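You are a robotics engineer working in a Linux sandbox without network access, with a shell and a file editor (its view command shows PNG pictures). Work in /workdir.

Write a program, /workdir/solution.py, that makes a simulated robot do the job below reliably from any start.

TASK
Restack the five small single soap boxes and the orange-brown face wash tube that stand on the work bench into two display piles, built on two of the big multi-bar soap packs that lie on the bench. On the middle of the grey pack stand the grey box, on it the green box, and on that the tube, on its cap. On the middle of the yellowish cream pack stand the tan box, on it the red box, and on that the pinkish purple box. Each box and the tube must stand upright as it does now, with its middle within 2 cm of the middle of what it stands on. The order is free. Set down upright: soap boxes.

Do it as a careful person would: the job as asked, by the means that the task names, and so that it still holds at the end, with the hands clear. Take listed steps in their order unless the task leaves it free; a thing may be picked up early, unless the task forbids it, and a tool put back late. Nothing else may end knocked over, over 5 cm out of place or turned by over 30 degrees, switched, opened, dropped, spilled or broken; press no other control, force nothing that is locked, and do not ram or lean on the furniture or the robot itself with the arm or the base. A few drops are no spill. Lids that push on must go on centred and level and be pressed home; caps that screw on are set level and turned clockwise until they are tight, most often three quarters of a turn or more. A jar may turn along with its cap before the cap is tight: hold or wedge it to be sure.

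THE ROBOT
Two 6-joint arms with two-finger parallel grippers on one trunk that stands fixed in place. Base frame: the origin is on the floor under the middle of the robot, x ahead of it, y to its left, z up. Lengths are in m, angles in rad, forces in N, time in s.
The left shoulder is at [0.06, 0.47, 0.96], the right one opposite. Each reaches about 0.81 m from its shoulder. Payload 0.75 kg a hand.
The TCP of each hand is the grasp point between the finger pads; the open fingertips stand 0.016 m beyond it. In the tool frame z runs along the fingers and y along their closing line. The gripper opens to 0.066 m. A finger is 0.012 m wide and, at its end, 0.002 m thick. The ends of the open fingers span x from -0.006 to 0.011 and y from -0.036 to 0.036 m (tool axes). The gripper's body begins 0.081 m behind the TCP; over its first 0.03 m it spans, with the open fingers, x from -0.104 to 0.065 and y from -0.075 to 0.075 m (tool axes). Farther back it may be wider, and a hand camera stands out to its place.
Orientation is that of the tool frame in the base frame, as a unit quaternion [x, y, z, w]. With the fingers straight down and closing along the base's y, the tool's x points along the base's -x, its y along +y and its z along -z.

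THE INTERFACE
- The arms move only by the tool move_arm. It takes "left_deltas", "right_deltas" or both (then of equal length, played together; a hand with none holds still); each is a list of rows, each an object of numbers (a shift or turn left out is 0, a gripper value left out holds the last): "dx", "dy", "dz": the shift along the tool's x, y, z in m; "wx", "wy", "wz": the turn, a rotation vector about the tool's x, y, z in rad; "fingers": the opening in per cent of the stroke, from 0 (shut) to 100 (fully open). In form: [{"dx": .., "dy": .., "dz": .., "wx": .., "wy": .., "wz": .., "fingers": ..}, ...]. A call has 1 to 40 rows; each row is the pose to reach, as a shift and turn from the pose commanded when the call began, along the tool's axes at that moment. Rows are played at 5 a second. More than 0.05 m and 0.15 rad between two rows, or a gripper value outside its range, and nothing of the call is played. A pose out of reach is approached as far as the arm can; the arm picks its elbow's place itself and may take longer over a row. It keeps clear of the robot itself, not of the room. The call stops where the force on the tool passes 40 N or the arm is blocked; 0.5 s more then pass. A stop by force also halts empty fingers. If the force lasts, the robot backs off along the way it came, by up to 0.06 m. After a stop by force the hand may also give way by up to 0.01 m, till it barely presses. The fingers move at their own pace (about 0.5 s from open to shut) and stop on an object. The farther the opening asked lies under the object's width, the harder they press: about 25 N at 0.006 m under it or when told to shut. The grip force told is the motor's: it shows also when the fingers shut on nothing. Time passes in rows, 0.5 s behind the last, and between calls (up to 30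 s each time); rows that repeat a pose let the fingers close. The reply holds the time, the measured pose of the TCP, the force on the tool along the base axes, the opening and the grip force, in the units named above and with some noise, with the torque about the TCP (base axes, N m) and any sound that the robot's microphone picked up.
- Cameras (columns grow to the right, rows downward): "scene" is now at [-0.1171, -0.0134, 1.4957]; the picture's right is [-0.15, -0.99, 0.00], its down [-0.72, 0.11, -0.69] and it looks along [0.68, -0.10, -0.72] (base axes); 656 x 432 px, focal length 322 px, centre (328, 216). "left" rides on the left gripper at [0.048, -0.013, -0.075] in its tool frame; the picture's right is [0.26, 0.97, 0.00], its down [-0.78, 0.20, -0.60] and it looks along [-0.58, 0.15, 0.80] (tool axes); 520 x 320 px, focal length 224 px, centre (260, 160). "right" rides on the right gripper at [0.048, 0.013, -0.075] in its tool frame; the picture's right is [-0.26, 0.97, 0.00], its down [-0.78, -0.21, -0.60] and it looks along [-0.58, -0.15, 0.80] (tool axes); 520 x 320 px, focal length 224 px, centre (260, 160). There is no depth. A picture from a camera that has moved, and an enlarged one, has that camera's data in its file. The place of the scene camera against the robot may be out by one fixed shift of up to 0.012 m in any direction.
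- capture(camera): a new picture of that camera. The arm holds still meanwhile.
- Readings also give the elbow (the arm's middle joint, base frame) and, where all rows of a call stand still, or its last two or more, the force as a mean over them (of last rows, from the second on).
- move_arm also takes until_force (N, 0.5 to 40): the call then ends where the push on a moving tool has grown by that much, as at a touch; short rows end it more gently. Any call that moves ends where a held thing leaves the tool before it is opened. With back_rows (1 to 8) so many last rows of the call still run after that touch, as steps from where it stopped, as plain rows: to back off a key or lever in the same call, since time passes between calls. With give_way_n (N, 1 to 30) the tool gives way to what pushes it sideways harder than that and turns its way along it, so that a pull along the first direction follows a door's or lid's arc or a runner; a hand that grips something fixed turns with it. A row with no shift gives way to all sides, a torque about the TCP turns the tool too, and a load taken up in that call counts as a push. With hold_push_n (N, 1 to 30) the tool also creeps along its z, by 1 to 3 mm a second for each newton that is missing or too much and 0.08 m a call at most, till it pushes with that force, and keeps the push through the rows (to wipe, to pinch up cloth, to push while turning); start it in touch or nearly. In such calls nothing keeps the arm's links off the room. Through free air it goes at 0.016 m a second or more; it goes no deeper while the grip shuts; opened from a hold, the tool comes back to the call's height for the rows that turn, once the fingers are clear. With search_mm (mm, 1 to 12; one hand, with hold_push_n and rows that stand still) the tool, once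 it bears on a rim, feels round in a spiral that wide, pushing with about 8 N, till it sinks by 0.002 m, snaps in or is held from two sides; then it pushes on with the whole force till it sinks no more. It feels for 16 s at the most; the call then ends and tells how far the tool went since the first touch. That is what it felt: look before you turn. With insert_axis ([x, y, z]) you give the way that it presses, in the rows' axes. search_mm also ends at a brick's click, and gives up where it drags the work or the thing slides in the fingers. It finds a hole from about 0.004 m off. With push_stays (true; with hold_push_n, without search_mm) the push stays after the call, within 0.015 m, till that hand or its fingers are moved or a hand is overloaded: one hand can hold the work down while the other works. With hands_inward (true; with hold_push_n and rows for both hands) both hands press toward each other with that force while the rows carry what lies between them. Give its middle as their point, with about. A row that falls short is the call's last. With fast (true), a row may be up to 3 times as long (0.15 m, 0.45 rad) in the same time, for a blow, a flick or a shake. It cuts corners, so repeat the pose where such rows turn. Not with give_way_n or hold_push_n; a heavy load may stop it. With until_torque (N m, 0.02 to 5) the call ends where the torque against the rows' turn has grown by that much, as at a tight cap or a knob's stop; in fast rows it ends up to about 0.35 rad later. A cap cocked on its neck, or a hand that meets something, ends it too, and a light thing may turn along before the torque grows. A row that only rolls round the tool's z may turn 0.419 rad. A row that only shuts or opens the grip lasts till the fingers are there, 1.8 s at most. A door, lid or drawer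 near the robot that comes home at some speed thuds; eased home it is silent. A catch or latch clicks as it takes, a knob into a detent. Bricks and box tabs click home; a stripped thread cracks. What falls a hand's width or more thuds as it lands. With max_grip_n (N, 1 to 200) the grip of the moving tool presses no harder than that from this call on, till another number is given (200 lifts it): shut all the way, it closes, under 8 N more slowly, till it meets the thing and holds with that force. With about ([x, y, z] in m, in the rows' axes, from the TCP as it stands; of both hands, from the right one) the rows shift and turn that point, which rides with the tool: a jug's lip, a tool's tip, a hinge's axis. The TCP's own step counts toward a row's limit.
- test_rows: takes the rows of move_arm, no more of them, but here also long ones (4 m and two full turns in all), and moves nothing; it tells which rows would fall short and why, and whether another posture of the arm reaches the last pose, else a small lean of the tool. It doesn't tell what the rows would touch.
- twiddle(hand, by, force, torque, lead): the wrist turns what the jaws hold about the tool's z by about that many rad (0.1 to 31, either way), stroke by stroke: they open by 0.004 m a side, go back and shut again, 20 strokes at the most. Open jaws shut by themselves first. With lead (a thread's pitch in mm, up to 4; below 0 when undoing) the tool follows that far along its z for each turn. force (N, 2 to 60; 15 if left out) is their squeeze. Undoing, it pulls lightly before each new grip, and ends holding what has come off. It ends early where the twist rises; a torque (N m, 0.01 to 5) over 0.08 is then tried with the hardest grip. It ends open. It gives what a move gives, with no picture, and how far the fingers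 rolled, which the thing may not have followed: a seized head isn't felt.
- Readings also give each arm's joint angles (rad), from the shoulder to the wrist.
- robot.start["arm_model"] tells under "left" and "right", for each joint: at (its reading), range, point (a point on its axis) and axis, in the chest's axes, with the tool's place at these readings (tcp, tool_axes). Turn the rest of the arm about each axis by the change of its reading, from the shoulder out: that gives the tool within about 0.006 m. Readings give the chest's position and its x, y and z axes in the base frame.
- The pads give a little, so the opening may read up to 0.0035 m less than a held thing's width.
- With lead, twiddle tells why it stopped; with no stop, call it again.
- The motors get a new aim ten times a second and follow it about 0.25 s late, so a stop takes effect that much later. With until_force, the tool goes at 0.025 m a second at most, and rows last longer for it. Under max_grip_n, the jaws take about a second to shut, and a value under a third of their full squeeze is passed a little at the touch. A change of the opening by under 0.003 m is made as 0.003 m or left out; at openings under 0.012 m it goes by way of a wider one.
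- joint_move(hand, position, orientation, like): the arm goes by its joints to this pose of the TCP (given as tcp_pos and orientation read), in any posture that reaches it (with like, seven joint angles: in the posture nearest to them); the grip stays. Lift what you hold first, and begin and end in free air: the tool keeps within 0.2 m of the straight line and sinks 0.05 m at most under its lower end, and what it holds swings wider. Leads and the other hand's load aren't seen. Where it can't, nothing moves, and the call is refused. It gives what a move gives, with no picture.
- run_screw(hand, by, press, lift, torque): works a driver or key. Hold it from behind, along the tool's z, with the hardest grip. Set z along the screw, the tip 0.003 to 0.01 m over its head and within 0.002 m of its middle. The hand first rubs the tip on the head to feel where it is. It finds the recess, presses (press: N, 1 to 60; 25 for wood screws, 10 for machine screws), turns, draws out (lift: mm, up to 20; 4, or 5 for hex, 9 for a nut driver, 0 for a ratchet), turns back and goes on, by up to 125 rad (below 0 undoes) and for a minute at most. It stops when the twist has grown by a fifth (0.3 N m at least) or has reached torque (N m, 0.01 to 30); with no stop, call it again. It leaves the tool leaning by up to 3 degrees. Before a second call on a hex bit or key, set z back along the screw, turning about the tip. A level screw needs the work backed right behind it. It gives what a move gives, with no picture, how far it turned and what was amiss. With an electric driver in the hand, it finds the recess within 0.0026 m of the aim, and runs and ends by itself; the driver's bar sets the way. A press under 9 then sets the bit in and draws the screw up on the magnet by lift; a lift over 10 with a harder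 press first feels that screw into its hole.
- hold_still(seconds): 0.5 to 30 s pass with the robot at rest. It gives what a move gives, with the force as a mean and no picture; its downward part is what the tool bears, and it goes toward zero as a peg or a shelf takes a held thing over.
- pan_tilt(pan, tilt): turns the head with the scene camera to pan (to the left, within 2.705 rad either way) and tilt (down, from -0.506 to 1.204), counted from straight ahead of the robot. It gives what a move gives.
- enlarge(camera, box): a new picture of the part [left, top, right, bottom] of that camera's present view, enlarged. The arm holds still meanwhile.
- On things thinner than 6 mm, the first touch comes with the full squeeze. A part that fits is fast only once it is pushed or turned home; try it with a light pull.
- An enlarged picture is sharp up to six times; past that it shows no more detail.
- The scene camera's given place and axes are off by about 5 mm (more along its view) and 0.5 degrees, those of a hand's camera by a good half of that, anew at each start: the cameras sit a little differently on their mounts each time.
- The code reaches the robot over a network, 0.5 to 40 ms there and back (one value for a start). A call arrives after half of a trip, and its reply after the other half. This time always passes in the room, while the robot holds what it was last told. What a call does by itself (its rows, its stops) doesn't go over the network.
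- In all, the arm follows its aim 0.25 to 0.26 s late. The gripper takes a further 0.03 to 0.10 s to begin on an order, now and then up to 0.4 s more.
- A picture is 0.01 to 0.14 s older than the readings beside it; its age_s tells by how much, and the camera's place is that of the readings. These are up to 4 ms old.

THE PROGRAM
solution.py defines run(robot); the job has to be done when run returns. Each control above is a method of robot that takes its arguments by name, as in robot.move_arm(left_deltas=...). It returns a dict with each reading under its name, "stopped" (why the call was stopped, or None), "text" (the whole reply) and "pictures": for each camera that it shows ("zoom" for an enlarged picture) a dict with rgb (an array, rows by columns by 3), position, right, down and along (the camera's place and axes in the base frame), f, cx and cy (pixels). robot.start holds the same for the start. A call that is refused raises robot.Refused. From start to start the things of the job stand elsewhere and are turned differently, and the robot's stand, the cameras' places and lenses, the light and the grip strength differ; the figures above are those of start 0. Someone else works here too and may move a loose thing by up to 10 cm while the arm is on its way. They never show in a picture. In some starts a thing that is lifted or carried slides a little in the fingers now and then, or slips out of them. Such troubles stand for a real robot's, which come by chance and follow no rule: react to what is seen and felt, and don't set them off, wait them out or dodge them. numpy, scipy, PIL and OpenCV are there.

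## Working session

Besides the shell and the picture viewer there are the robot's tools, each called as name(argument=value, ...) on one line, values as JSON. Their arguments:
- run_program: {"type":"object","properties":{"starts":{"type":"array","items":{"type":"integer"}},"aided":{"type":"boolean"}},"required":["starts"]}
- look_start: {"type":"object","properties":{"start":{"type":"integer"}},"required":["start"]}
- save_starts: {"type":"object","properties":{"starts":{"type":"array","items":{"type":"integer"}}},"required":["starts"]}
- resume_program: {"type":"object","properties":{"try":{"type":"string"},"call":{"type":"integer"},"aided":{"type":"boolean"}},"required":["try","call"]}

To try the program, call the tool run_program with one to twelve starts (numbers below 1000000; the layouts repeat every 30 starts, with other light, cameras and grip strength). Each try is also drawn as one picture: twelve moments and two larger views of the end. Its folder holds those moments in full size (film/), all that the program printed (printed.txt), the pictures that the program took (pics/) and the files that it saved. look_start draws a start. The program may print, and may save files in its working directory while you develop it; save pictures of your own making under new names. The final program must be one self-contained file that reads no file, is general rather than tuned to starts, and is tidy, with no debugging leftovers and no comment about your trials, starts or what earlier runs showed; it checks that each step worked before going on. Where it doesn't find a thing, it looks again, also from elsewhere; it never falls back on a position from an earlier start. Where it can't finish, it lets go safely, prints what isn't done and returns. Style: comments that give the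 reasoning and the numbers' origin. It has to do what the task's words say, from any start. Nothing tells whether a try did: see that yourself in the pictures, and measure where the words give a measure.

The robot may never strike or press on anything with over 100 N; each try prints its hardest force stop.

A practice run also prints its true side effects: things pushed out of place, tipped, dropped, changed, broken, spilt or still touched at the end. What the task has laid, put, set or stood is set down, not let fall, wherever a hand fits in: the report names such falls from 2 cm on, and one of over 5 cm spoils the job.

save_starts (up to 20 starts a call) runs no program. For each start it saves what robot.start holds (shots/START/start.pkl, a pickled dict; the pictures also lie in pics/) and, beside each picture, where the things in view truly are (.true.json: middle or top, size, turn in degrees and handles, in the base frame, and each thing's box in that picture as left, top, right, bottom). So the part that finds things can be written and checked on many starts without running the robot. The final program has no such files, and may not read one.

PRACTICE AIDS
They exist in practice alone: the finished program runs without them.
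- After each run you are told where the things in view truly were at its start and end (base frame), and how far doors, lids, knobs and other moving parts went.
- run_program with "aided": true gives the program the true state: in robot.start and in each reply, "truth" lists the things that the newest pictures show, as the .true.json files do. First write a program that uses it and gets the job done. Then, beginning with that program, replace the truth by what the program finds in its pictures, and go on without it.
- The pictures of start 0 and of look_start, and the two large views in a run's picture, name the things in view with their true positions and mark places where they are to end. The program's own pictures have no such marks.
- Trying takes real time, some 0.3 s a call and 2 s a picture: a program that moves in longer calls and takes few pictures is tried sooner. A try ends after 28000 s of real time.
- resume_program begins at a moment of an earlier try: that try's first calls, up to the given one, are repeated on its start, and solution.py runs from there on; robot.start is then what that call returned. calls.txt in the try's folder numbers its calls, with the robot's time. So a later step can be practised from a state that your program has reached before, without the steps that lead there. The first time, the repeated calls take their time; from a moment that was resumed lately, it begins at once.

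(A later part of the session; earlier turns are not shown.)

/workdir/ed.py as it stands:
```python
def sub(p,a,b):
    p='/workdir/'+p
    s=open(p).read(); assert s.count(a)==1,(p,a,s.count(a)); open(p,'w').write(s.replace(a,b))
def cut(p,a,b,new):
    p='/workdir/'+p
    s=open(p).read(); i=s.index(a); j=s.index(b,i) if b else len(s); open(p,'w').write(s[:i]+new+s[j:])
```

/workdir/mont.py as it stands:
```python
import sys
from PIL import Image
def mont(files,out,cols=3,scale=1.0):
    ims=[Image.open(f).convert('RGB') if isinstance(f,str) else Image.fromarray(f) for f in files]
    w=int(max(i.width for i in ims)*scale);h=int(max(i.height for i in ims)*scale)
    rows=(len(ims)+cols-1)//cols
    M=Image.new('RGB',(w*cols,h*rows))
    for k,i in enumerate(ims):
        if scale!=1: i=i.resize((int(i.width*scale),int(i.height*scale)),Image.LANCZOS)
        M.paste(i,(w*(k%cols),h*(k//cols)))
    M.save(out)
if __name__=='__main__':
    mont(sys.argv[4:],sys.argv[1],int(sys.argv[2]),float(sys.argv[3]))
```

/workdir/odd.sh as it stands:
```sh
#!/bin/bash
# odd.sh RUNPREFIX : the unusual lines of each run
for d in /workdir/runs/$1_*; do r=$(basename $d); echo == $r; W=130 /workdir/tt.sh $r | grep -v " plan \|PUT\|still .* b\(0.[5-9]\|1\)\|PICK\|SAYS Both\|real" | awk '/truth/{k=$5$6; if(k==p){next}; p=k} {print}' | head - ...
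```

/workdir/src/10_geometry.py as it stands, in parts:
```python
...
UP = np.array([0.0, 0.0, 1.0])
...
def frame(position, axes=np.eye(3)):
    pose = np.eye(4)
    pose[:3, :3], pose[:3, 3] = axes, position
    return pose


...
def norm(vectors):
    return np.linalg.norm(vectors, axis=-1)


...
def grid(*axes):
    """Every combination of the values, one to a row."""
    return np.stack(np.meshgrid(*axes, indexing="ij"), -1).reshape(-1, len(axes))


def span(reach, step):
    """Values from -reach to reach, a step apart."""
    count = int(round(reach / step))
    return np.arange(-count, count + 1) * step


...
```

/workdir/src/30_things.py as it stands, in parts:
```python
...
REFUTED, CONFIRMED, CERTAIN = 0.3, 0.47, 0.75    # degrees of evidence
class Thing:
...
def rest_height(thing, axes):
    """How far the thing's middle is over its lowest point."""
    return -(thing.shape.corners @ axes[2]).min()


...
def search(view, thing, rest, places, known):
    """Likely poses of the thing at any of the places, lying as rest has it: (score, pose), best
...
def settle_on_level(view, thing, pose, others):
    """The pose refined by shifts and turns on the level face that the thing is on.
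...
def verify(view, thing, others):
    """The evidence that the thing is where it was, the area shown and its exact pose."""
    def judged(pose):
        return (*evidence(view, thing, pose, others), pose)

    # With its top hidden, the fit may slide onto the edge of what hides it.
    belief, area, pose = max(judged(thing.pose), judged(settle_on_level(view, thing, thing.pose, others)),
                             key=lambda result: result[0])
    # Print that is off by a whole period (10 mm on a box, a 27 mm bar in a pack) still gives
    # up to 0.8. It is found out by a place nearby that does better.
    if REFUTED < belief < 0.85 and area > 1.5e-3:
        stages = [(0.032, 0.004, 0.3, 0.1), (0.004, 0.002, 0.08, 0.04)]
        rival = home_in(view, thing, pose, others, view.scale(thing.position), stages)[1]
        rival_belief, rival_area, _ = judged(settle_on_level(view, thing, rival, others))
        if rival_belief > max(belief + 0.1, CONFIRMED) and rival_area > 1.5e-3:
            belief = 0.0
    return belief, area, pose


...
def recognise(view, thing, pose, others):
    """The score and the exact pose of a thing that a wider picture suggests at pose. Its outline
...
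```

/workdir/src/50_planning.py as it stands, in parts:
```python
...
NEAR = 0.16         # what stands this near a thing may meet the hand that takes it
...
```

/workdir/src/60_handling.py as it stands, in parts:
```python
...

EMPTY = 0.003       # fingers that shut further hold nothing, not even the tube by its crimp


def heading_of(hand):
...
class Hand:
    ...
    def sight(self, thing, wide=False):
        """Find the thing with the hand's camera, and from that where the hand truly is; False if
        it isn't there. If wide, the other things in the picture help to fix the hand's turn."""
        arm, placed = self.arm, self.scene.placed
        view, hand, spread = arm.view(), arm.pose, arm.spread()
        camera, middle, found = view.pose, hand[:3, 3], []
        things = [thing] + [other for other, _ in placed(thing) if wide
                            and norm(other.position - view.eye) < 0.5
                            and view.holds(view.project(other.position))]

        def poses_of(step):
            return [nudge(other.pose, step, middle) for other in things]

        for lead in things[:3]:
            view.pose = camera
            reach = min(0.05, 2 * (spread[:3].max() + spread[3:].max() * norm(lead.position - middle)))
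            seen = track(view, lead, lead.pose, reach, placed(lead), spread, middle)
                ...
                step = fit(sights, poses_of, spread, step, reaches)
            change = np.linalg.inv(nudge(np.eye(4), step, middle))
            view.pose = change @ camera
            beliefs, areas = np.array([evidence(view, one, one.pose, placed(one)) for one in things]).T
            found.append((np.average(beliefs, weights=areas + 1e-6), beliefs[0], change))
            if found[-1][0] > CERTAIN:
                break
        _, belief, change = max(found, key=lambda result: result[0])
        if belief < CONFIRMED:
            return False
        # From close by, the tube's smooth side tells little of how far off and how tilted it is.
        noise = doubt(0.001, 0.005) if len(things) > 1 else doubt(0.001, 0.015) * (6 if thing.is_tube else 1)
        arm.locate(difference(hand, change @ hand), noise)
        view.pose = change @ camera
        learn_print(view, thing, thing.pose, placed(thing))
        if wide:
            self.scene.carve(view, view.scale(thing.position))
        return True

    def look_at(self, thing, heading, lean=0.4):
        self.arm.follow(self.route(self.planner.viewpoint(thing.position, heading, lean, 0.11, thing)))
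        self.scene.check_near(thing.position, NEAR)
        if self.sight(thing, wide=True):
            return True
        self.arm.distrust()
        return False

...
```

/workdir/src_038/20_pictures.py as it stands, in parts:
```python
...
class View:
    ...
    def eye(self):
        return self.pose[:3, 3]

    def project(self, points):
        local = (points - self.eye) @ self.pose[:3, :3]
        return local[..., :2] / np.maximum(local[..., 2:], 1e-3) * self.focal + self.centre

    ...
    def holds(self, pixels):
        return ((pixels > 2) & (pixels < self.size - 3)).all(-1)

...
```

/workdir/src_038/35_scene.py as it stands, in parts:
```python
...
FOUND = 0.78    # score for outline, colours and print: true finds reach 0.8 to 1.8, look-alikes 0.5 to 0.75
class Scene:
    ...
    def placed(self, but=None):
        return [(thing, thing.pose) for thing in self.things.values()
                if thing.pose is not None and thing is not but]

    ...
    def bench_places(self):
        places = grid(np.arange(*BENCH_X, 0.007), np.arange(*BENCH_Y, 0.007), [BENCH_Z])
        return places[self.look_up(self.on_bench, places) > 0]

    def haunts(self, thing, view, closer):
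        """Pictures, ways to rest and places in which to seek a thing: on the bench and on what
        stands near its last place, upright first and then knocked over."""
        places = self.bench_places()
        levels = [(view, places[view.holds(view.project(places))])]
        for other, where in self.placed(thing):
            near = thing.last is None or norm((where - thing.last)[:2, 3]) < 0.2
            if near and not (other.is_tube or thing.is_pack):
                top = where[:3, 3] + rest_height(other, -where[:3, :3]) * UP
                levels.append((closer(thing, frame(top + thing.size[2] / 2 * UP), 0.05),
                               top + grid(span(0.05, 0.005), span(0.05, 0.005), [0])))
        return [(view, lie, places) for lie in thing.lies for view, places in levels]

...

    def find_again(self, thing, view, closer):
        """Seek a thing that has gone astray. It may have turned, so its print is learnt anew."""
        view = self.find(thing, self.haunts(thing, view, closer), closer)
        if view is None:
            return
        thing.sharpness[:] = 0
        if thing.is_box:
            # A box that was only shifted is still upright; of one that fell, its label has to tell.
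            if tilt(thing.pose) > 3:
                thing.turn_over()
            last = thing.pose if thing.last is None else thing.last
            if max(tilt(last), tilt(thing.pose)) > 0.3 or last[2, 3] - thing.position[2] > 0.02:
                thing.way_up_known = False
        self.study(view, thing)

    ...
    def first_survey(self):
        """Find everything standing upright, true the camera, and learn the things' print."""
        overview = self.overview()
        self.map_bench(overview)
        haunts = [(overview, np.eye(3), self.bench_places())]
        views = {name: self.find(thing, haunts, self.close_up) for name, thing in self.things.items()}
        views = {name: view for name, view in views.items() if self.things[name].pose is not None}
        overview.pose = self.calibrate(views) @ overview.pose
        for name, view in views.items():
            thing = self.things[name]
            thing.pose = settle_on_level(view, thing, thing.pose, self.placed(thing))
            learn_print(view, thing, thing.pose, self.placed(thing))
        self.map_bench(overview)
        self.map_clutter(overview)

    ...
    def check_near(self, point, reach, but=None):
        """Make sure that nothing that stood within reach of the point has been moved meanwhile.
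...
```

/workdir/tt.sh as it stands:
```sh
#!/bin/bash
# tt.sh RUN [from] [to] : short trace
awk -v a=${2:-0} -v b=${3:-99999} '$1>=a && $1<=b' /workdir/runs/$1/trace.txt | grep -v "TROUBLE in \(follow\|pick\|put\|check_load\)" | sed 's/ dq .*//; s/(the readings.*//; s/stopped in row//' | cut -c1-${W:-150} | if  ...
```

```bash
cd /workdir && grep -n "NEAR =" src/*.py; cat runs/0[23]*/trace.txt runs/04*/trace.txt 2>/dev/null | grep "  still" | awk '{o=$0; b=""; for(i=1;i<=NF;i++){if($i ~ /^r-?[0-9]/) r=substr($i,2)+0}; if (r<0.3) print o}' | sed 's/\[/ /; s/\]/ /' | awk '{for(i=1;i<=NF;i++) if($i=="err"){e=sqrt($(i+1)^2+$(i+2)^2+$(i+3)^2); if(e<6) print}}' | cut -c1-120 | head -40; grep -h "TROUBLE\|Trouble" runs/0[23]*/printed.txt runs/04*/printed.txt | sed 's/(.*//' | sort | uniq -c | sort -rn | head -30
```

```text
src/50_planning.py:8:NEAR = 0.16         # what stands this near a thing may meet the hand that takes it
 48  44.8   still purple box b0.00 a0 err   0.7 -0.4 -0.3  tilt 0/0.0
212 220.8   still tan box b0.00 a0 err   0.9 -0.9 -0.3  tilt 0/0.0
262 269.0   still purple box b0.00 a0 err   0.7 -0.3 -0.3  tilt 0/0.0
369 375.4   still tube b0.28 a0 err  0.2 1.9 0.   tilt 0/0.0
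 31  25.0   still green box b0.00 a0 err   0.5  0.4 -0.3  tilt 0/0.0
217 217.7   still tan box b0.90 a6 err  -0.9 -0.2 -0.3  tilt 0/0.0
 34  29.0   still grey box b0.55 a10 err  -0.1 -0.1 -0.3  tilt 0/0.0
321 301.6   still tube b1.05 a2 err  0.2 0.  0.   tilt 0/0.0
 34  30.4   still green box b0.00 a0 err  -0.1  0.  -0.3  tilt 0/0.0
 49  50.2   still purple box b0.51 a2 err   0.4  0.  -0.3  tilt 0/0.0
191 180.3   still grey box b0.15 a90 err   0.8 -0.  -0.5  tilt 0/0.0
199 180.3   still grey box b0.15 a92 err   0.8 -0.  -0.5  tilt 0/0.0
418 387.5   still tube b0.16 a0 err  -0.2  0.7  0.   tilt 0/0.0
421 391.4   still tube b0.39 a13 err  -0.2  0.7  0.   tilt 0/0.0
180 176.5   still grey box b0.52 a88 err   1.5 -0.6 -0.5  tilt 0/0.0
 38  30.2   still grey box b0.85 a3 err  -0.5 -0.7 -0.3  tilt 0/0.0
265 253.7   still tube b1.13 a4 err  -2.8 -0.4  0.   tilt 0/0.0
291 280.4   still tube b0.99 a1 err  -2.8 -0.4  0.   tilt 0/0.0
 33  25.9   still green box b0.00 a0 err  -1.4 -0.4 -0.3  tilt 0/0.0
205 201.2   still tube b1.12 a5 err  -2.7  0.1  0.   tilt 0/0.0
209 206.0   still tube b0.65 a0 err  -2.7  0.1  0.   tilt 0/0.0
236 228.5   still grey box b0.57 a87 err  -0.4 -0.1 -0.5  tilt 0/0.0
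 32  25.5   still grey pack b0.00 a0 err   0.2 -0.2  0.   tilt 0/0.0
 47  45.9   still red box b0.00 a0 err  -0.2 -0.1 -0.3  tilt 0/0.0
 48  45.9   still purple box b0.92 a5 err  -0.2  0.4 -0.3  tilt 0/0.0
187 173.7   still grey box b0.59 a59 err   1.  -0.3 -0.5  tilt 0/0.0
332 300.2   still tube b1.12 a5 err  0.3 0.8 0.   tilt 0/0.0
 33  25.8   still green box b0.00 a0 err  -0.5 -0.9 -0.3  tilt 0/0.0
166 151.0   still tube b1.16 a4 err  -2.2  0.6  0.   tilt 0/0.0
 47  44.4   still purple box b0.64 a1 err   1.   0.  -0.3  tilt 0/0.0
 51  50.8   still tan box b-0.00 a0 err   0.5  0.  -0.3  tilt 0/0.0
267 243.8   still purple box b0.00 a0 err   1.1  0.  -0.3  tilt 0/0.0
 38  39.2   still tan box b1.24 a6 err   1.  -0.5 -0.3  tilt 0/0.0
153 156.4   still tube b0.70 a1 err  -2.7  0.2  0.   tilt 0/0.0
154 156.4   still grey box b0.78 a2 err  -4.4 -0.1  0.2  tilt 90/90.0
308 338.0   still grey box b0.18 a33 err  -3.5  0.1 -0.5  tilt 0/0.0
324 358.0   still tube b1.06 a4 err  -5.  -1.2  2.8  tilt 95/93.4
675 693.8   still tube b0.51 a109 err   2.2  0.5 -1.3  tilt 0/0.0
 21  22.6   still green box b0.69 a5 err  -0.2 -0.1 -0.3  tilt 0/0.0
153 176.3   still tube b0.95 a3 err  -0.2  0.   0.   tilt 0/0.0
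     56 Trouble: nothing that is left can be found and reached.
     15 Trouble: the left arm fell short 
     14 Trouble: the hand's camera does not show the tube in its place.
      9 Trouble: the right arm fell short 
      8 Trouble: the grey box is no longer where it was.
      7 Trouble: the hand's camera does not show the tan box in its place.
      7 Trouble: the hand's camera does not show the red box in its place.
      5 Trouble: the green box is no longer where it was.
      5 Trouble: no camera shows how the red box is held.
      4 Trouble: the left hand finds no free way.
      4 Trouble: the grey pack is no longer where it was.
      4 Trouble: the grey box is no longer firm in the fingers.
      3 Trouble: the tube is no longer where it was.
      3 Trouble: the tan box is no longer firm in the fingers.
      3 Trouble: the right hand finds no free way.
      3 Trouble: the cream pack is no longer where it was.
      3 Trouble: no camera shows how the purple box is held.
      2 Trouble: the right hand is held back.
      2 Trouble: the green box is no longer firm in the fingers.
      1 Trouble: the tube can't be set down there as it is held.
      1 Trouble: the tan box is no longer where it was.
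      1 Trouble: the purple box is no longer firm in the fingers.
      1 Trouble: the hand's camera does not show the grey box in its place.
```

```bash
cd /workdir && cat src/50_planning.py
```

```text
# ---------------------------------------------------------------- planning

BACK = 0.07         # the fingers come and go along themselves over this length
LIFT = 0.03         # things are lifted this far, and checked, before they are carried off
HOVER = 0.055       # and brought in this high: one that slides leaves the fingers within 0.05 m
NEAR = 0.16         # what stands this near a thing may meet the hand that takes it
ROOM = 0.025        # wanted around the robot on its way: it cuts corners and sags


def short_of(wanted, value):
    return np.maximum(wanted - value, 0)


def grasps_of(thing):
    """Tool poses in the thing's frame, with the opening and the cost of each. The fingers close
    near its centre of mass and so deep that it may slide some way, across its y if they can."""
    leans = np.arange(-24, 24) * np.pi / 24
    across_x, across_y, across_z = turn(np.pi / 2 * UP), np.eye(3), turn([np.pi / 2, 0, 0])
    if thing.is_tube:
        # At heights of 0.07 to 0.11 m it is 36 to 23 mm thick. Across its x it fits the fingers
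        # only low down, where it is 50 mm wide, and only if they come from the side. Where it
        # lies rolled over, fingers that stay level keep off the bench.
        kinds = [((0, 0, z), across_y, leans, opening, cost)
                 for z, opening, cost in ((-0.015, STROKE, 0.0), (0.005, STROKE, 0.3), (0.025, 0.06, 1.5))]
        kinds += [((0, y, -0.012), turn(roll * UP) @ across_x, leans[np.abs(np.sin(leans)) > 0.7], STROKE,
                   2.5 + 200 * abs(y) + 2 * abs(roll))
                  for y, roll in grid(span(0.006, 0.006), span(0.25, 0.25))]
    else:
        # Held both high and off its middle, a box that slides swings down by a corner.
        # The narrow opening leaves 9 mm a side, for close neighbours.
        kinds = [((x, 0, z), across_y, leans, opening, cost + 70 * (STROKE - opening))
                 for z, costs in ((0, (3, 0, 3)), (0.012, (14, 2, 14)))
                 for x, cost in zip(span(0.018, 0.018), costs) for opening in (STROKE, 0.055)]
        kinds += [((x, -side * 0.008, 0), across_z, leans[side * np.cos(leans) > 0.5], STROKE, 60 * abs(x))
                  for x in span(0.018, 0.018) for side in (-1, 1)]      # for a box that lies flat
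    grasps = [(frame(place, axes @ tool_axes(half, sign * lean)), opening, cost)
              for place, axes, some, opening, cost in kinds
              for half, sign in ((0, 1), (np.pi, -1)) for lean in some]
    return tuple(map(np.array, zip(*grasps)))


def shoves_of(thing, way):
    """As grasps_of, but to move the thing that way along the bench. The fingertips push it from
    behind, too low to tip it, and if there is room 2 cm apart, so that it doesn't swerve.
    Or they bear down on its top and drag it; they hold there only if they are steep."""
    behind = thing.position + way * ((thing.shape.corners @ (way @ thing.pose[:3, :3])).min() - 0.008)
    top = thing.position + UP * (rest_height(thing, -thing.pose[:3, :3]) - 0.014)
    kinds = [(np.r_[behind[:2], BENCH_Z + 0.018], swing, lean, opening, cost)
             for opening, cost in ((0.02, 0), (0.004, 2))
             for swing, lean in grid(span(0.9, 0.3), (0.5, 0.7, 0.9))]
    kinds += [(top, swing, lean, 0.02, 6 + 10 * lean) for swing, lean in grid(span(3, 0.5), (0.25, 0.55))]
    shoves = [(np.linalg.inv(thing.pose) @ frame(tips, tool_axes(bearing(way) + swing + half, sign * lean))
               @ frame((0, 0, -0.016)), opening, cost)
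              for tips, swing, lean, opening, cost in kinds for half, sign in ((0, 1), (np.pi, -1))]
    return tuple(map(np.array, zip(*shoves)))


class Planner:
    """Finds grasps, places and ways for one arm among what the scene holds."""

    def __init__(self, arm, scene):
        self.arm, self.scene = arm, scene

    def gaps(self, points, radii, others):
        """Least distance from each set of balls to the bench, the walls and the others,
        and to the clutter, whose height is only known to be no more than is mapped."""
        right, left = self.scene.walls      # the wall stands right at the bench's right end
        _, y, z = np.moveaxis(points, -1, 0)
        solid = np.min([z - BENCH_Z + 0.005, left + 0.1 - y, y - right], axis=0)
        for other, where in others:
            near = norm(points - where[:3, 3]) < 0.2
            solid[near] = np.minimum(solid[near], distance_to(other, where, points[near]))
        clutter = self.scene.look_up(self.scene.clutter, points)
        return (solid - radii).min(-1), (clutter - radii).min(-1)

    def hidden(self, points, radii, spots, eye):
        """For each set of balls, the share of its spots that they hide from eye."""
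        rays = unit(eye - spots)
        along = np.einsum("nsk,nbk->nsb", rays, points) - (rays * spots).sum(-1)[..., None]
        beside = ((points[:, None] - spots[:, :, None]) ** 2).sum(-1) - along ** 2
        return ((beside < radii ** 2) & (along > 0)).any(-1).mean(-1)

    def costs(self, thing, stands, grasps, others, watched=False):
        """How awkward it is to take up or set down the thing, for each stand (rows) and grasp
        (columns); infinite where it can't be done. If watched, the head has to see the thing."""
        local, openings = grasps[:2]
        costs = np.full((len(stands), len(local)), np.inf)
        # The fingers close level and point downward, if need be with the hand's camera above them.
        x, y, z = np.moveaxis(np.einsum("sk,gkj->sgj", stands[:, 2, :3], local[:, :3, :3]), -1, 0)
        pairs = np.argwhere((np.abs(y) < 0.35) & (z < -0.05) & (x < 0.72))
        for first in range(0, len(pairs), 1000):
            rows, columns = pairs[first:first + 1000].T
            costs[rows, columns] = self.awkwardness(thing, stands[rows], stands[rows] @ local[columns],
                                                    openings[columns], others, watched)
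        return costs

    def awkwardness(self, thing, stands, hands, openings, others, watched):
        """The cost of each of these tool poses at the thing on its stand, and of the ways to and
        from it. An easy one costs under 1, and one with 1 cm of room about 4. With 4 mm, twice
        the error of the hand's pose, it is ruled out."""
        strain, gap, clutter = np.zeros(len(hands)), np.ones(len(hands)), np.ones(len(hands))
        for rise, back in ((HOVER if watched else LIFT, 0), (0, BACK), (0, BACK / 2), (0, 0)):
            alive = np.flatnonzero((strain <= 1.2) & (gap > 0.004))
            poses = frame(rise * UP) @ hands[alive] @ frame((0, 0, -back))
            more, points, radii = self.arm.body(poses, openings[alive])
            gaps = self.gaps(points, radii, others)
            strain[alive], gap[alive] = np.maximum(strain[alive], more), np.minimum(gap[alive], gaps[0])
            clutter[alive] = np.minimum(clutter[alive], gaps[1])
        # The gripper's body has to clear the thing itself.
        local = apply(np.linalg.inv(stands[alive]), points[:, FINGER_BALLS:])
        own_gap = (distance_to(thing, np.eye(4), local) - radii[FINGER_BALLS:]).min(-1)
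        gap[alive] = np.minimum(gap[alive], own_gap)
        cost = 3 * strain ** 2 + 3 * strain ** 8 + 0.5 * (1 + hands[:, 2, 2])
        cost += (short_of(0.022, gap) / 0.007) ** 2 + (short_of(0.018, clutter) / 0.007) ** 2
        # The hand's camera should look at a slant: from straight above it sees one face only.
        cost += 6 * short_of(hands[:, 2, 0], -0.25) + 20 * short_of(hands[:, 2, 0], 0.3)
        if watched:
            eye, spots = self.scene.plain.eye, apply(stands[alive], thing.spots[::len(thing.spots) // 12])
            cost[alive] += 6 * self.hidden(points, radii, spots, eye) ** 2
            if thing.is_tube:   # its swing in the fingers shows best along their closing line
                cost += 3 * np.cross(hands[:, :3, 1], unit(hands[:, :3, 3] - eye))[:, 2] ** 2
        return np.where((strain <= 1.2) & (gap > 0.004), cost, np.inf)

    def viewpoint(self, target, heading, lean, distance, thing=None):
        """A roomy pose, with about that heading, lean and distance, that has the target (where
        the thing stands) in plain view."""
        choices = grid(span(3.0, 0.3), [0.1, 0.35, 0.6, 0.85], distance + np.arange(4) * 0.03)
        poses = np.array([frame(target, tool_axes(heading + swing, slant)) @ frame((0.035, 0, -back))
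                          for swing, slant, back in choices])
        strain, points, radii = self.arm.body(poses, STROKE)
        gap, clutter = self.gaps(points, radii, self.scene.obstacles())
        sight = np.linspace(target, apply(poses, np.array([[0.048, 0, -0.075]]))[:, 0], 12, axis=1)
        free = self.gaps(sight, 0.0, self.scene.placed(thing))[0]
        cost = (np.abs(choices[:, 0]) + np.abs(choices[:, 1] - lean) + 8 * choices[:, 2] + strain ** 2
                + 100 * (short_of(0.05, gap) + short_of(0.03, clutter) + short_of(0.025, free)))
        cost[(strain > 0.8) | (gap < 0.03)] = np.inf
        if not np.isfinite(cost.min()):
            raise Trouble(f"the {self.arm.side} hand has no place to look from")
        return poses[cost.argmin()]

    def station(self, pose):
        """A pose as the wrist's place and the tool's heading, roll and pitch. Blending these keeps
        the wrist within reach and a held thing upright."""
        wrist = pose[:3, 3] - self.arm.links.hand * pose[:3, 2]
        heading, roll, pitch = Rotation.from_matrix(pose[:3, :3]).as_euler("ZXY")
        swing = bearing(wrist - self.arm.links.shoulder)
        heading = swing + (heading - swing + np.pi) % (2 * np.pi) - np.pi   # as the wrist can turn to it
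        return np.r_[wrist, heading, roll, pitch % (2 * np.pi)]

    def poses_along(self, stations, pace):
        """Poses through the stations, at most pace metres apart, starting and ending gently."""
        steps = np.diff(stations, axis=0)
        lengths = np.r_[0, np.cumsum(norm(steps[:, :3]) + 0.2 * norm(steps[:, 3:]) + 1e-9)]
        count = int(lengths[-1] / pace) + 5
        speeds = np.minimum(np.minimum(np.arange(count) + 1, count - np.arange(count)), 5)
        marks = np.cumsum(speeds) / speeds.sum() * lengths[-1]
        blend = np.array([np.interp(marks, lengths, column) for column in stations.T]).T
        poses = np.tile(np.eye(4), (count, 1, 1))
        poses[:, :3, :3] = Rotation.from_euler("ZXY", blend[:, 3:]).as_matrix()
        poses[:, :3, 3] = blend[:, :3] + self.arm.links.hand * poses[:, :3, 2]
        return poses

    def detours(self, ends):
        """Lists of stations from one end to the other, the shortest first: up, drawn in
        toward the shoulder and across, turning on the way, before it or after it."""
        shoulder, ways = self.arm.links.shoulder, [ends]
        rises = -0.06, -0.03, 0, 0.02, 0.04, 0.07, 0.1, 0.14, 0.18, 0.24    # the piles get 0.36 m tall
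        for rise, radius in grid(rises, (0.6, 0.48, 0.38, 0.28)):
            up = ends.copy()
            up[:, 2] = np.maximum(ends[:, 2], ends[:, 2].max() + rise)
            out = up[:, :2] - shoulder[:2]
            length = norm(out)[:, None]
            most = np.sqrt(np.maximum((STRETCH - 0.02) ** 2 - (up[:, 2:3] - shoulder[2]) ** 2, 0.04))
            up[:, :2] = shoulder[:2] + unit(out) * np.minimum(length, most)
            near = up.copy()
            near[:, :2] = shoulder[:2] + unit(out) * np.minimum(np.minimum(length, most), radius)
            for middle in ([], [np.r_[near[0, :3], near[1, 3:]]], [np.r_[near[1, :3], near[0, 3:]]]):
                ways.append(np.array([ends[0], up[0], near[0], *middle, near[1], up[1], ends[1]]))
                ways.append(np.array([ends[0], near[0], *middle, near[1], ends[1]]))
        return sorted(ways, key=lambda way: norm(np.diff(way, axis=0) * [1, 1, 1, 0.2, 0.2, 0.2]).sum())

    def route(self, start, goal, load=None, held=None, pace=0.035):
        """Poses from start to goal with room all along, or None. A load rides at held in the hand."""
        others, best = self.scene.obstacles(load), (-np.inf, None)
        for way in self.detours(np.array([self.station(start), self.station(goal)])):
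            poses = np.r_[start[None], self.poses_along(way, 0.02)]
            strain, points, radii = self.arm.body(poses, STROKE if load is None else self.arm.width)
            if strain.max() > max(1.0, strain[0], strain[-1]) + 0.05:
                continue
            rooms = np.array(self.gaps(points, radii, others))
            gap = rooms[0]
            if load is not None:    # it is given room to slide as well
                corners = load.shape.corners[::4 if load.is_tube else 1]
                spots = apply(poses @ held, np.r_[load.spots[::3], corners])
                hanging, slid = (self.gaps(spots - depth * UP, 0.0, others) for depth in (0, HOVER - ROOM))
                gap, rooms = np.minimum(gap, hanging[0]), np.min([rooms, hanging, slid], axis=0)
            # Near its ends a way can't have more room than they have.
            gone = np.r_[0, np.cumsum(norm(np.diff(poses[:, :3, 3], axis=0)))]
            wanted = np.minimum(rooms[:, :1] + 0.15 * gone, rooms[:, -1:] + 0.15 * (gone[-1] - gone))
            spare = (rooms - np.minimum(ROOM, wanted)).min(1)
            score = min(spare[0], 0) + 0.5 * min(spare[1] + 0.005, 0)
            if gap.min() > min(0.004, gap[0], gap[-1]) - 0.001 and score > best[0]:
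                best = score, way
            if best[0] > -0.002:
                break
        return None if best[1] is None else self.poses_along(best[1], pace)
```

```bash
cd /workdir && cp -r src src_042 && python - <<'E'
from ed import *
sub('src/30_things.py','''    # Print that is off by a whole period (10 mm on a box, a 27 mm bar in a pack) still gives
    # up to 0.8. It is found out by a place nearby that does better.
''','''    # Print that is off by a whole period (10 mm on a box, a 27 mm bar in a pack) still gives
    # up to 0.8. It is found out by another place, at least half a period away, that does better.
''')
sub('src/30_things.py','''        rival_belief, rival_area, _ = judged(settle_on_level(view, thing, rival, others))
        if rival_belief > max(belief + 0.1, CONFIRMED) and rival_area > 1.5e-3:
            belief = 0.0
''','''        rival_belief, rival_area, rival = judged(settle_on_level(view, thing, rival, others))
        if rival_belief > max(belief + 0.1, CONFIRMED) and rival_area > 1.5e-3:
            return rival_belief * (norm(rival[:3, 3] - thing.position) < 0.005), rival_area, rival
''')
cut('src/35_scene.py','    def haunts(self','    def find_again','''    def levels(self, thing, view, closer):
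        """Pictures and places in which to seek a thing: the bench, and the tops of what stands
        near its last place."""
        places = self.bench_places()
        levels = [(view, places[view.holds(view.project(places))])]
        for other, where in self.placed(thing):
            near = thing.last is None or norm((where - thing.last)[:2, 3]) < 0.2
            if near and not (other.is_tube or thing.is_pack):
                top = where[:3, 3] + rest_height(other, -where[:3, :3]) * UP
                levels.append((closer(thing, frame(top + thing.size[2] / 2 * UP), 0.05),
                               top + grid(span(0.05, 0.005), span(0.05, 0.005), [0])))
        return levels

    def find(self, thing, lies, levels, closer):
        """Seek the thing in each of the lies, and check the likeliest places in the views that
        closer gives. Sets its pose, or None; returns the view that showed it. All levels are
        tried, as a thing on a pile looks much like one on the bench farther along the same ray."""
        known, found = self.placed(thing), [(FOUND, None, None)]
        for lie in lies:
            for view, places in levels:
                results = search(view, thing, lie, places, known)
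                for score, pose in results[:2]:
                    if score > max(results[0][0] - 0.15, FOUND / 2):
                        close = closer(thing, pose)
                        found.append((*recognise(close, thing, pose, known), close))
            if max(result[0] for result in found) > 1.1:        # beyond doubt
                break
        _, thing.pose, view = max(found, key=lambda result: result[0])
        return view

''')
sub('src/35_scene.py','view = self.find(thing, self.haunts(thing, view, closer), closer)','view = self.find(thing, thing.lies, self.levels(thing, view, closer), closer)')
sub('src/35_scene.py','''        haunts = [(overview, np.eye(3), self.bench_places())]
        views = {name: self.find(thing, haunts, self.close_up) for name, thing in self.things.items()}
''','''        bench = [(overview, self.bench_places())]
        views = {name: self.find(one, one.lies[:1], bench, self.close_up) for name, one in self.things.items()}
''')
sub('src/60_handling.py','''        things = [thing] + [other for other, _ in placed(thing) if wide
                            and norm(other.position - view.eye) < 0.5
''','''        things = [thing] + [other for other, _ in placed(thing) if wide
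                            and norm(other.position - view.eye) < SIGHT
''')
sub('src/60_handling.py','''        if belief < CONFIRMED:
            return False
        # From close by''','''        # A wide search has many more places that fit by chance; a true box then gives about 0.7 or more.
        if belief < (0.6 if wide and thing.is_box else CONFIRMED):
            return False
        # From close by''')
sub('src/60_handling.py','''        self.scene.check_near(thing.position, NEAR)
        if self.sight(thing, wide=True):''','''        self.scene.check_near(thing.position, SIGHT)     # one that was moved would mislead the hand
        if self.sight(thing, wide=True):''')
sub('src/60_handling.py','''EMPTY = 0.003       # fingers that shut further hold nothing, not even the tube by its crimp
''','''EMPTY = 0.003       # fingers that shut further hold nothing, not even the tube by its crimp
SIGHT = 0.5         # up to this far a hand's camera makes out a box's print, at 2 mm a pixel
''')
E
awk 'length>110{print FILENAME": "FNR}' src/*.py; sed -n '/def first_survey/,/map_clutter/p' src/35_scene.py
```

```text
src/35_scene.py: 222
    def first_survey(self):
        """Find everything standing upright, true the camera, and learn the things' print."""
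        overview = self.overview()
        self.map_bench(overview)
        bench = [(overview, self.bench_places())]
        views = {name: self.find(one, one.lies[:1], bench, self.close_up) for name, one in self.things.items()}
        views = {name: view for name, view in views.items() if self.things[name].pose is not None}
        overview.pose = self.calibrate(views) @ overview.pose
        for name, view in views.items():
            thing = self.things[name]
            thing.pose = settle_on_level(view, thing, thing.pose, self.placed(thing))
            learn_print(view, thing, thing.pose, self.placed(thing))
        self.map_bench(overview)
        self.map_clutter(overview)
```

```bash
cd /workdir && python - <<'E'
from ed import *
sub('src/35_scene.py','''        views = {name: self.find(one, one.lies[:1], bench, self.close_up) for name, one in self.things.items()}
''','''        views = {name: self.find(thing, [np.eye(3)], bench, self.close_up)
                 for name, thing in self.things.items()}
''')
E
awk 'length>110{print FILENAME": "FNR}' src/*.py; ./build.sh xdt; python unused.py
```

```text
2403 lines
unused def _case
unused def _keep
_ev unused {'b', 'view', 'a'}
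_surveyed unused {'b', 'r'}
_keep unused {'b'}
```

run_program(starts=[28,58,3,13], aided=true)

```text
start 28: the program ran to its end; ended at 495 s after 505 calls; force stops 0; side effects: none; picture: runs/043_start28/film.png
truly, at the start (base frame, m): menthol soap box middle [0.416, 0.216, 0.882], turned 90.0 degrees; dusty rose soap pack middle [0.519, 0.265, 0.879], turned -8.0 degrees; shea soap box middle [0.338, -0.17, 0.882], turned 90.0 degrees; dusty lemon soap pack middle [0.477, 0.026, 0.878], turned -107.0 degrees; aloe soap box middle [0.391, 0.385, 0.882], turned 90.0 degrees; tulsi soap box middle [0.413, -0.235, 0.882], turned 90.0 degrees; honey soap box middle [0.354, -0.3, 0.882], turned 90.0 degrees; clay face wash tube middle [0.538, 0.518, 0.935], turned -77.0 degrees
truly, at the end (base frame, m): menthol soap box middle [0.519, 0.264, 0.941], turned 129.0 degrees; dusty rose soap pack middle [0.519, 0.265, 0.879], turned -8.0 degrees; shea soap box middle [0.478, 0.026, 0.938], turned 96.0 degrees; dusty lemon soap pack middle [0.477, 0.026, 0.878], turned -107.0 degrees; aloe soap box middle [0.52, 0.264, 1.005], turned -51.0 degrees; tulsi soap box middle [0.48, 0.027, 1.002], turned -122.0 degrees; honey soap box middle [0.482, 0.026, 1.066], turned 65.0 degrees; clay face wash tube middle [0.522, 0.265, 1.122], turned 40.0 degrees
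truly, parts that move: stamp's sprung foot slides from 0 (shut) to 12 (open) mm: -0 at the start, -0 to -0 on the way, -0 at the end; spray bottle trigger turns from 0 (shut) to 20 (open) degrees: -0 at the start, -0 to -0 on the way, -0 at the end; scan key slides from 0 (shut) to 2 (open) mm: -0 at the start, -0 to -0 on the way, -0 at the end; kitchen scale tare button slides from 0 (shut) to 2 (open) mm: -0 at the start, -0 to -0 on the way, -0 at the end; print key slides from 0 (shut) to 2 (open) mm: -0 at the start, -0 to -0 on the way, -0 at the end
Both piles stand.

start 58: the program ran to its end; ended at 472 s after 488 calls; force stops 0; side effects: none; picture: runs/043_start58/film.png
truly, at the start (base frame, m): menthol soap box middle [0.416, 0.216, 0.882], turned 90.0 degrees; dusty rose soap pack middle [0.519, 0.265, 0.879], turned -8.0 degrees; shea soap box middle [0.338, -0.17, 0.882], turned 90.0 degrees; dusty lemon soap pack middle [0.477, 0.026, 0.878], turned -107.0 degrees; aloe soap box middle [0.391, 0.385, 0.882], turned 90.0 degrees; tulsi soap box middle [0.413, -0.235, 0.882], turned 90.0 degrees; honey soap box middle [0.354, -0.3, 0.882], turned 90.0 degrees; clay face wash tube middle [0.538, 0.518, 0.935], turned -77.0 degrees; dusty aqua soap pack middle [0.67, 0.1, 0.878], turned 90.0 degrees
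truly, at the end (base frame, m): menthol soap box middle [0.519, 0.264, 0.941], turned 91.0 degrees; dusty rose soap pack middle [0.519, 0.265, 0.879], turned -8.0 degrees; shea soap box middle [0.478, 0.026, 0.938], turned 81.0 degrees; dusty lemon soap pack middle [0.477, 0.026, 0.878], turned -107.0 degrees; aloe soap box middle [0.518, 0.264, 1.005], turned -96.0 degrees; tulsi soap box middle [0.48, 0.026, 1.002], turned -122.0 degrees; honey soap box middle [0.482, 0.027, 1.066], turned -122.0 degrees; clay face wash tube middle [0.519, 0.262, 1.122], turned 45.0 degrees
truly, parts that move: stamp's sprung foot slides from 0 (shut) to 12 (open) mm: -0 at the start, -0 to -0 on the way, -0 at the end; scan key slides from 0 (shut) to 2 (open) mm: -0 at the start, -0 to -0 on the way, -0 at the end; spray bottle trigger turns from 0 (shut) to 20 (open) degrees: -0 at the start, -0 to -0 on the way, -0 at the end; kitchen scale tare button slides from 0 (shut) to 2 (open) mm: -0 at the start, -0 to -0 on the way, -0 at the end; top pedestal drawer slides from 0 (shut) to 455 (open) mm: 0 at the start, 0 to 0 on the way, 0 at the end
Both piles stand.

start 3: the program ran to its end; ended at 584 s after 598 calls; force stops 0; side effects: none; picture: runs/043_start3/film.png
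truly, at the start (base frame, m): menthol soap box middle [0.476, 0.185, 0.882], turned 90.0 degrees; dusty rose soap pack middle [0.614, 0.162, 0.879], turned 100.0 degrees; shea soap box middle [0.457, -0.073, 0.882], turned 90.0 degrees; dusty lemon soap pack middle [0.606, -0.03, 0.878], turned 113.0 degrees; aloe soap box middle [0.527, 0.428, 0.882], turned 90.0 degrees; tulsi soap box middle [0.421, -0.224, 0.882], turned 90.0 degrees; honey soap box middle [0.605, -0.274, 0.882], turned 90.0 degrees; clay face wash tube middle [0.614, 0.511, 0.935], turned -14.0 degrees
truly, at the end (base frame, m): menthol soap box middle [0.614, 0.16, 0.941], turned 123.0 degrees; dusty rose soap pack middle [0.614, 0.162, 0.879], turned 100.0 degrees; shea soap box middle [0.607, -0.028, 0.938], turned -119.0 degrees; dusty lemon soap pack middle [0.606, -0.03, 0.878], turned 113.0 degrees; aloe soap box middle [0.616, 0.16, 1.005], turned -56.0 degrees; tulsi soap box middle [0.609, -0.027, 1.002], turned 54.0 degrees; honey soap box middle [0.612, -0.027, 1.066], turned -134.0 degrees; clay face wash tube middle [0.615, 0.159, 1.122], turned -175.0 degrees
truly, parts that move: stamp's sprung foot slides from 0 (shut) to 12 (open) mm: -0 at the start, -0 to -0 on the way, -0 at the end; scan key slides from 0 (shut) to 2 (open) mm: -0 at the start, -0 to -0 on the way, -0 at the end; print key slides from 0 (shut) to 2 (open) mm: -0 at the start, -0 to -0 on the way, -0 at the end; spray bottle trigger turns from 0 (shut) to 20 (open) degrees: -0 at the start, -0 to -0 on the way, -0 at the end; label printer lid turns from 0 (shut) to 105 (open) degrees: -0 at the start, -0 to -0 on the way, -0 at the end; top pedestal drawer slides from 0 (shut) to 455 (open) mm: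 0 at the start, 0 to 0 on the way, 0 at the end; kitchen scale tare button slides from 0 (shut) to 2 (open) mm: -0 at the start, -0 to -0 on the way, -0 at the end
Both piles stand.

start 13: the program ran to its end; ended at 479 s after 489 calls; force stops 0; side effects: none; picture: runs/043_start13/film.png
truly, at the start (base frame, m): menthol soap box middle [0.377, 0.261, 0.882], turned 90.0 degrees; dusty rose soap pack middle [0.563, 0.224, 0.879], turned 126.0 degrees; shea soap box middle [0.421, -0.104, 0.882], turned 90.0 degrees; dusty lemon soap pack middle [0.567, 0.002, 0.878], turned 41.0 degrees; aloe soap box middle [0.47, 0.393, 0.882], turned 90.0 degrees; tulsi soap box middle [0.414, -0.245, 0.882], turned 90.0 degrees; honey soap box middle [0.57, -0.376, 0.882], turned 90.0 degrees; clay face wash tube middle [0.544, 0.476, 0.935], turned -123.0 degrees
truly, at the end (base frame, m): menthol soap box middle [0.565, 0.222, 0.941], turned -90.0 degrees; dusty rose soap pack middle [0.563, 0.224, 0.879], turned 126.0 degrees; shea soap box middle [0.569, 0.002, 0.938], turned 122.0 degrees; dusty lemon soap pack middle [0.567, 0.002, 0.878], turned 41.0 degrees; aloe soap box middle [0.569, 0.223, 1.005], turned -75.0 degrees; tulsi soap box middle [0.572, 0.001, 1.002], turned 54.0 degrees; honey soap box middle [0.577, 0.001, 1.066], turned 47.0 degrees; clay face wash tube middle [0.57, 0.221, 1.122], turned 8.0 degrees
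truly, parts that move: stamp's sprung foot slides from 0 (shut) to 12 (open) mm: -0 at the start, -0 to -0 on the way, -0 at the end; scan key slides from 0 (shut) to 2 (open) mm: -0 at the start, -0 to -0 on the way, -0 at the end; label printer lid turns from 0 (shut) to 105 (open) degrees: -0 at the start, -0 to -0 on the way, -0 at the end; spray bottle trigger turns from 0 (shut) to 20 (open) degrees: -0 at the start, -0 to -0 on the way, -0 at the end; kitchen scale tare button slides from 0 (shut) to 2 (open) mm: -0 at the start, -0 to -0 on the way, -0 at the end; print key slides from 0 (shut) to 2 (open) mm: -0 at the start, -0 to -0 on the way, -0 at the end; top pedestal drawer slides from 0 (shut) to 455 (open) mm: 0 at the start, 0 to 0 on the way, 0 at the end
Both piles stand.
```

```bash
cd /workdir; N=25 ./odd.sh 043; grep -l BUG runs/043*/trace.txt
```

```text
== 043_start13
 23  31.1   still green box b0.00 a0 r0.47 err [ 0.7  0.5 -0.3] tilt 0/0.0
 33  37.5   still green box b0.00 a0 r0.47 err [ 0.7  0.5 -0.3] tilt 0/0.0
 35  37.5   still grey pack b0.00 a0 r0.47 err [-0.5 -0.7  0. ] tilt 0/0.0
 50  55.6   still purple box b0.00 a0 r0.47 err [-0.8 -0.3 -0.3] tilt 0/0.0
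 86  89.5     CAMS  NONE b0.52 a0 e[0. 0. 0.] 2.5s
 88  93.8     CAMS  NONE b0.93 a2 e[1. 2. 1.] 0.3s
 95 110.5 DROPPED tube
 98 115.6 !! truth: tube moved [0.562, 0.517, 1.059] -> [0.424, 0.574, 0.866] yaw 176.0->-125.0 tilt 95
102 115.6   still tube b-0.11 a109 r-0.11 err [41.7 -8.4 69. ] tilt 95/0.0
119 115.6   find tube 1.11 known err [-0.9 -0.7  1.3] tilt 95/95.8 [0.424, 0.574, 0.866] 95
136 142.0   still grey pack b0.09 a0 r0.47 err [-0.5 -0.7  0. ] tilt 0/0.0
274 282.7     CAMS BAD 0 b1.06 a23 e[ 1. -1. -2.] b0.87 a7 e[ 7.  2. -4.] 3.0s
 90  99.9   load [-0.8 -1.4 5.8|0.2 0.8 0.0] b1.06 a54 w29.5 err [ 5.2  1.8 -2.4] tilt 2/1.6
== 043_start28
 26  32.0   still grey pack b0.08 a1 r0.47 err [-1.2  0.4  0. ] tilt 0/0.0
 33  39.2   still cream pack b0.00 a0 r0.47 err [-0.3  0.3 -0.5] tilt 0/0.0
 35  39.2   still grey box b0.00 a0 r0.47 err [-0.8  0.1 -0.3] tilt 0/0.0
 49  57.2   still red box b0.00 a0 r0.47 err [ 2.5 -0.4 -0.3] tilt 0/0.0
 58  63.9   still tan box b0.00 a0 r0.47 err [ 2.2 -0.7 -0.3] tilt 0/0.0
100 122.4 DROPPED tube
103 129.1 !! truth: tube moved [0.497, 0.563, 0.99] -> [0.557, 0.474, 0.866] yaw -61.0->-28.0 tilt 95
107 129.1   still tube b-0.13 a109 r-0.13 err [-62.2  89.7  69. ] tilt 95/0.0
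116 129.1   find tube 1.38 known err [-5.6 -1.6  2.3] tilt 95/94.1 [0.557, 0.474, 0.866] 95
197 218.5   still grey box b0.00 a0 r0.47 err [-0.8  0.3 -0.5] tilt 0/0.0
469 461.9   load [3.9 -2.2 4.0|0.1 0.9 0.1] b1.11 a16 w51.0 err [-1.4  1.5 -1. ] tilt 95/94.9
== 043_start3
 21  31.6   still tube b0.24 a0 r0.47 err [1.2 0.2 0. ] tilt 0/0.0
 31  38.8   still grey pack b0.00 a0 r0.47 err [-0.7 -0.4  0. ] tilt 0/0.0
 45  58.0   still purple box b0.32 a0 r0.47 err [-0.5 -0.  -0.3] tilt 0/0.0
 95 114.0 DROPPED tube
 98 119.4 !! truth: tube moved [0.464, 0.324, 0.989] -> [0.405, 0.365, 0.866] yaw -59.0->38.0 tilt 95
102 119.4   still tube b-0.06 a109 r-0.06 err [ 60.5 -38.7  69. ] tilt 95/0.0
114 119.4   find tube 1.62 known err [-0.8  0.1  1.7] tilt 95/96.3 [0.405, 0.365, 0.866] 95
493 486.1   still purple box b0.00 a0 r0.47 err [-1.   0.3 -0.3] tilt 0/0.0
== 043_start58
 27  32.1   still grey pack b0.27 a1 r0.47 err [ 1.1 -1.1  0. ] tilt 0/0.0
 34  39.3   still cream pack b0.00 a0 r0.47 err [-1.3 -0.4 -0.5] tilt 0/0.0
 36  39.3   still grey box b0.00 a0 r0.47 err [ 1.2  0.3 -0.3] tilt 0/0.0
 50  57.3   still red box b0.00 a0 r0.47 err [-2.4  0.1 -0.3] tilt 0/0.0
 98 110.1 DROPPED tube
101 117.6 !! truth: tube moved [0.492, 0.479, 0.992] -> [0.426, 0.561, 0.866] yaw -60.0->148.0 tilt 95
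105 117.6   still tube b-0.15 a109 r-0.15 err [ 70.3 -83.   69. ] tilt 95/0.0
115 117.6   find tube 1.14 known err [ 2.4 -0.6  1.6] tilt 95/95.2 [0.426, 0.561, 0.866] 95
192 200.1   still grey box b0.00 a0 r0.47 err [ 1.9 -0.3 -0.5] tilt 0/0.0
466 456.4   load [0.2 0.7 1.4|5.8 1.2 0.8] b0.86 a90 w50.3 err [ 3.3 -1.  -0.9] tilt 0/1.5
```

```bash
cd /workdir && cat t60.py; cat lib.py | head -60; sed -n 15,40p debug.py
```

```text
from t58 import *
import glob
def restore(f):
    run,TH,corr,white,ob,cl,pp,P,c,tl=pickle.load(open(f,'rb'))
    P=[dict(p,rgb=cv2.imdecode(p['rgb'],1)) for p in P]
    C=Composed([],0,0);C.plain=P[0];C.P=P[1:];S=Scene(C,[]);S.correction,S.white,S.on_bench,S.clutter=corr,white,ob,cl.astype(np.float32);S.plain=S.view(P[0])
    for k,t in S.things.items(): t.pose,t.last,t.print,t.sharpness=TH[k][0],TH[k][1],TH[k][2].astype(np.float32),TH[k][3].astype(float)
    return run,S,S.things['tube'],c,tl
FILES=sorted(glob.glob('pics/tube_*.pkl'))
def truefit(S,th,c,tl):
    known=S.placed(th);v=S.close_up(th,frame(c,turn([1.66,0,0])),0.04);best=[]
    for roll in (-0.23,0,0.23):
        R=turn([np.radians(tl),0,0])@turn(roll*UP)
        best.append(home_in(v,th,frame(np.r_[c[:2],BENCH_Z+rest_height(th,R)],R),known,v.scale(c),[(0.004,0.002,np.pi,np.pi/18),(0.004,0.002,0.2,0.05)]))
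    p=max(best,key=lambda r:r[0])[1];v=S.close_up(th,p);r,p=recognise(v,th,p,known)
    return v,r,p
if __name__=='__main__':
  ims=[]
  for f in FILES:
    run,S,th,c,tl=restore(f);v,r,p=truefit(S,th,c,tl);known=S.placed(th)
    F=v.features(v.scale(c));w=facing(v,p,th.spots,th.spot_normals);px=v.project(apply(p,th.spots));val=sample(F,px);ok=(w>0.3)&(sample(unhidden(v,p,known),px)>0.9)
    up=p[2,:3]@th.spot_normals.T>0.7;cap=th.spots[:,2]<CAP-0.085;viv=np.hypot(val[:,1],val[:,2])>0.15
    def med(m): return np.median(val[m],0).round(2)[:3] if m.any() else None
    print(run,'rec %.2f'%r,'col %.2f'%colour_score(v,th,p[None],v.scale(c),distances(v,known))[0],'out %.2f'%outline_score(v,th,p,p[None],0.001,v.scale(c),unhidden(v,p,known))[0],'roll %.2f'%p[2,0],'up',med(ok&up&~cap&viv),'side',med(ok&~up&~cap&viv),'cap',med(ok&cap),'viv %.2f'%viv[ok].mean())
    v.rgb=S.enlarged(*(lambda px:((px.min(0)+px.max(0))/2,110))(S.plain.project(apply(p,th.shape.corners))))['rgb'];v2=S.view(S.enlarged(*(lambda px:((px.min(0)+px.max(0))/2,110))(S.plain.project(apply(p,th.shape.corners)))));v2.rgb=v.rgb
    ims.append(show(v2,th,p,known))
  mont(ims,'pics/a.png',5,.45)
import glob,pickle
for _f in sorted(glob.glob('/workdir/src/[0-9]*.py')): exec(compile(open(_f).read(),_f,'exec'))
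from mont import mont
def load(s,run='004'): return pickle.load(open(f'/workdir/runs/{run}_start{s}/log.pkl','rb'))
def tframe(t): return frame(t['centre'],turn([0,0,np.radians(t['yaw'])]))
def draw(view,shape,T,img,col=(0,255,0)):
    P,D,_=shape.edges(T,view.eye,0.002)
    for u,v in view.project(apply(T,P)):
        if 0<=u<img.shape[1]-1 and 0<=v<img.shape[0]-1: img[int(round(v)),int(round(u))]=col
    return img
TRUE={'grey pack':'dusty rose soap pack','cream pack':'dusty lemon soap pack','grey box':'menthol soap box','green box':'aloe soap box','tube':'clay face wash tube','tan box':'shea soap box','red box':'tulsi soap box','purple box':'honey soap box'}
def mosaic(pics):
    x0=[int(round(pics[0]['cx']-p['cx'])) for p in pics]
    rgb=np.zeros((pics[0]['rgb'].shape[0],x0[-1]+656,3),np.uint8)
    for p,x in zip(pics,x0): rgb[:,x:x+656]=p['rgb']
    return dict(pics[0],rgb=rgb)
def logof(run):
    L,st=pickle.load(open(f'/workdir/runs/{run}/log.pkl','rb'))
    for k,kw,d in L:
        for c,p in (d.get('pictures') or {}).items(): p['rgb']=cv2.imdecode(p['rgb'],1)
    return L,st
def pics(run,ns,out='pics/a.png',cols=3,scale=.7,gamma=.8):
    L,_=logof(run);mont([(255*(list(L[n-1][2]['pictures'].values())[0]['rgb']/255.)**gamma).astype(np.uint8) for n in ns],out,cols,scale)
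def cases(run):
    L,_=logof(run);out=[]
    for name,n,pose,white,balls,tn,pr,sh,a in pickle.load(open(f'/workdir/runs/{run}/cases.pkl','rb')):
        TH=job_things();th=TH[tn];th.print=pr.astype(np.float32);th.sharpness=sh.astype(float)
        d=L[n-1][2];p=list(d['pictures'].values())[0];v=View(p,white=white,balls=balls);v.pose=pose;v.rgb=p['rgb']
        a=[[(TH[o],w) for o,w in x] if isinstance(x,list) else x for x in a]
        t=[t for t in d.get('truth',[]) if t['name']==TRUE[tn]]
        out.append((name,n,v,th,a,t[0] if t else None))
    return out
def show(v,th,T,others=()):
    img=(255*(v.rgb/255.)**.7).astype(np.uint8);m=unhidden(v,T,others)==0;img[m]=img[m]//2+np.array([90,0,0],np.uint8)
    P,D,_=th.shape.edges(T,v.eye,0.002)
    for u in v.project(apply(T,P)): cv2.circle(img,(int(round(u[0])),int(round(u[1]))),1,(0,0,255),-1)
    return img
            if r.get('pictures'): s.npic += 1
            for t in r.get('truth', []) or []:
                if t['name'] in _TRUE and r.get('pictures'):
                    n = _TRUE[t['name']]; old = s.truth.get(n); s.truth[n] = t
                    if old and n not in _G.get('busy', ()) and np.abs(np.subtract(old['centre'], t['centre'])).max() > 0.0025:
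                        _p('!! truth: %s moved %s -> %s yaw %s->%s tilt %s' % (n, old['centre'], t['centre'], old['yaw'], t['yaw'], t['tilt']))
            d = {a: v for a, v in r.items() if a not in ('text',)}
            if d.get('pictures'):
                d['pictures'] = {c: dict(p, rgb=cv2.imencode('.jpg', np.ascontiguousarray(p['rgb']), [1, 95])[1]) for c, p in d['pictures'].items()}
            s.log.append((k, kw, d))
            if r.get('stopped'): _p('!! stopped', r['stopped'])
            return r
        return f
_G = {}
_OUT = []
def _p(*a):
    line = ' '.join(map(str, ('%3d %5.1f' % (_G['R'].n, _G['R'].t),) + a)); _OUT.append(line)
    open('trace.txt', 'w').write('\n'.join(_OUT) + '\n')
_print = print
def print(*a):
    _p('SAYS', *a); _print(*a)
def _f(d): return '[%.1f %.1f %.1f|%.1f %.1f %.1f]' % (*(d[:3] * 1e3), *np.degrees(d[3:]))
def _tr(th):
    t = _G['R'].truth.get(th.name)
    if t is None or th.pose is None: return ''
    return 'err %s tilt %s/%.1f' % ((th.position - t['centre']) * 1e3 - _G.get('off', 0), t['tilt'], np.degrees(tilt(th.pose)))
```

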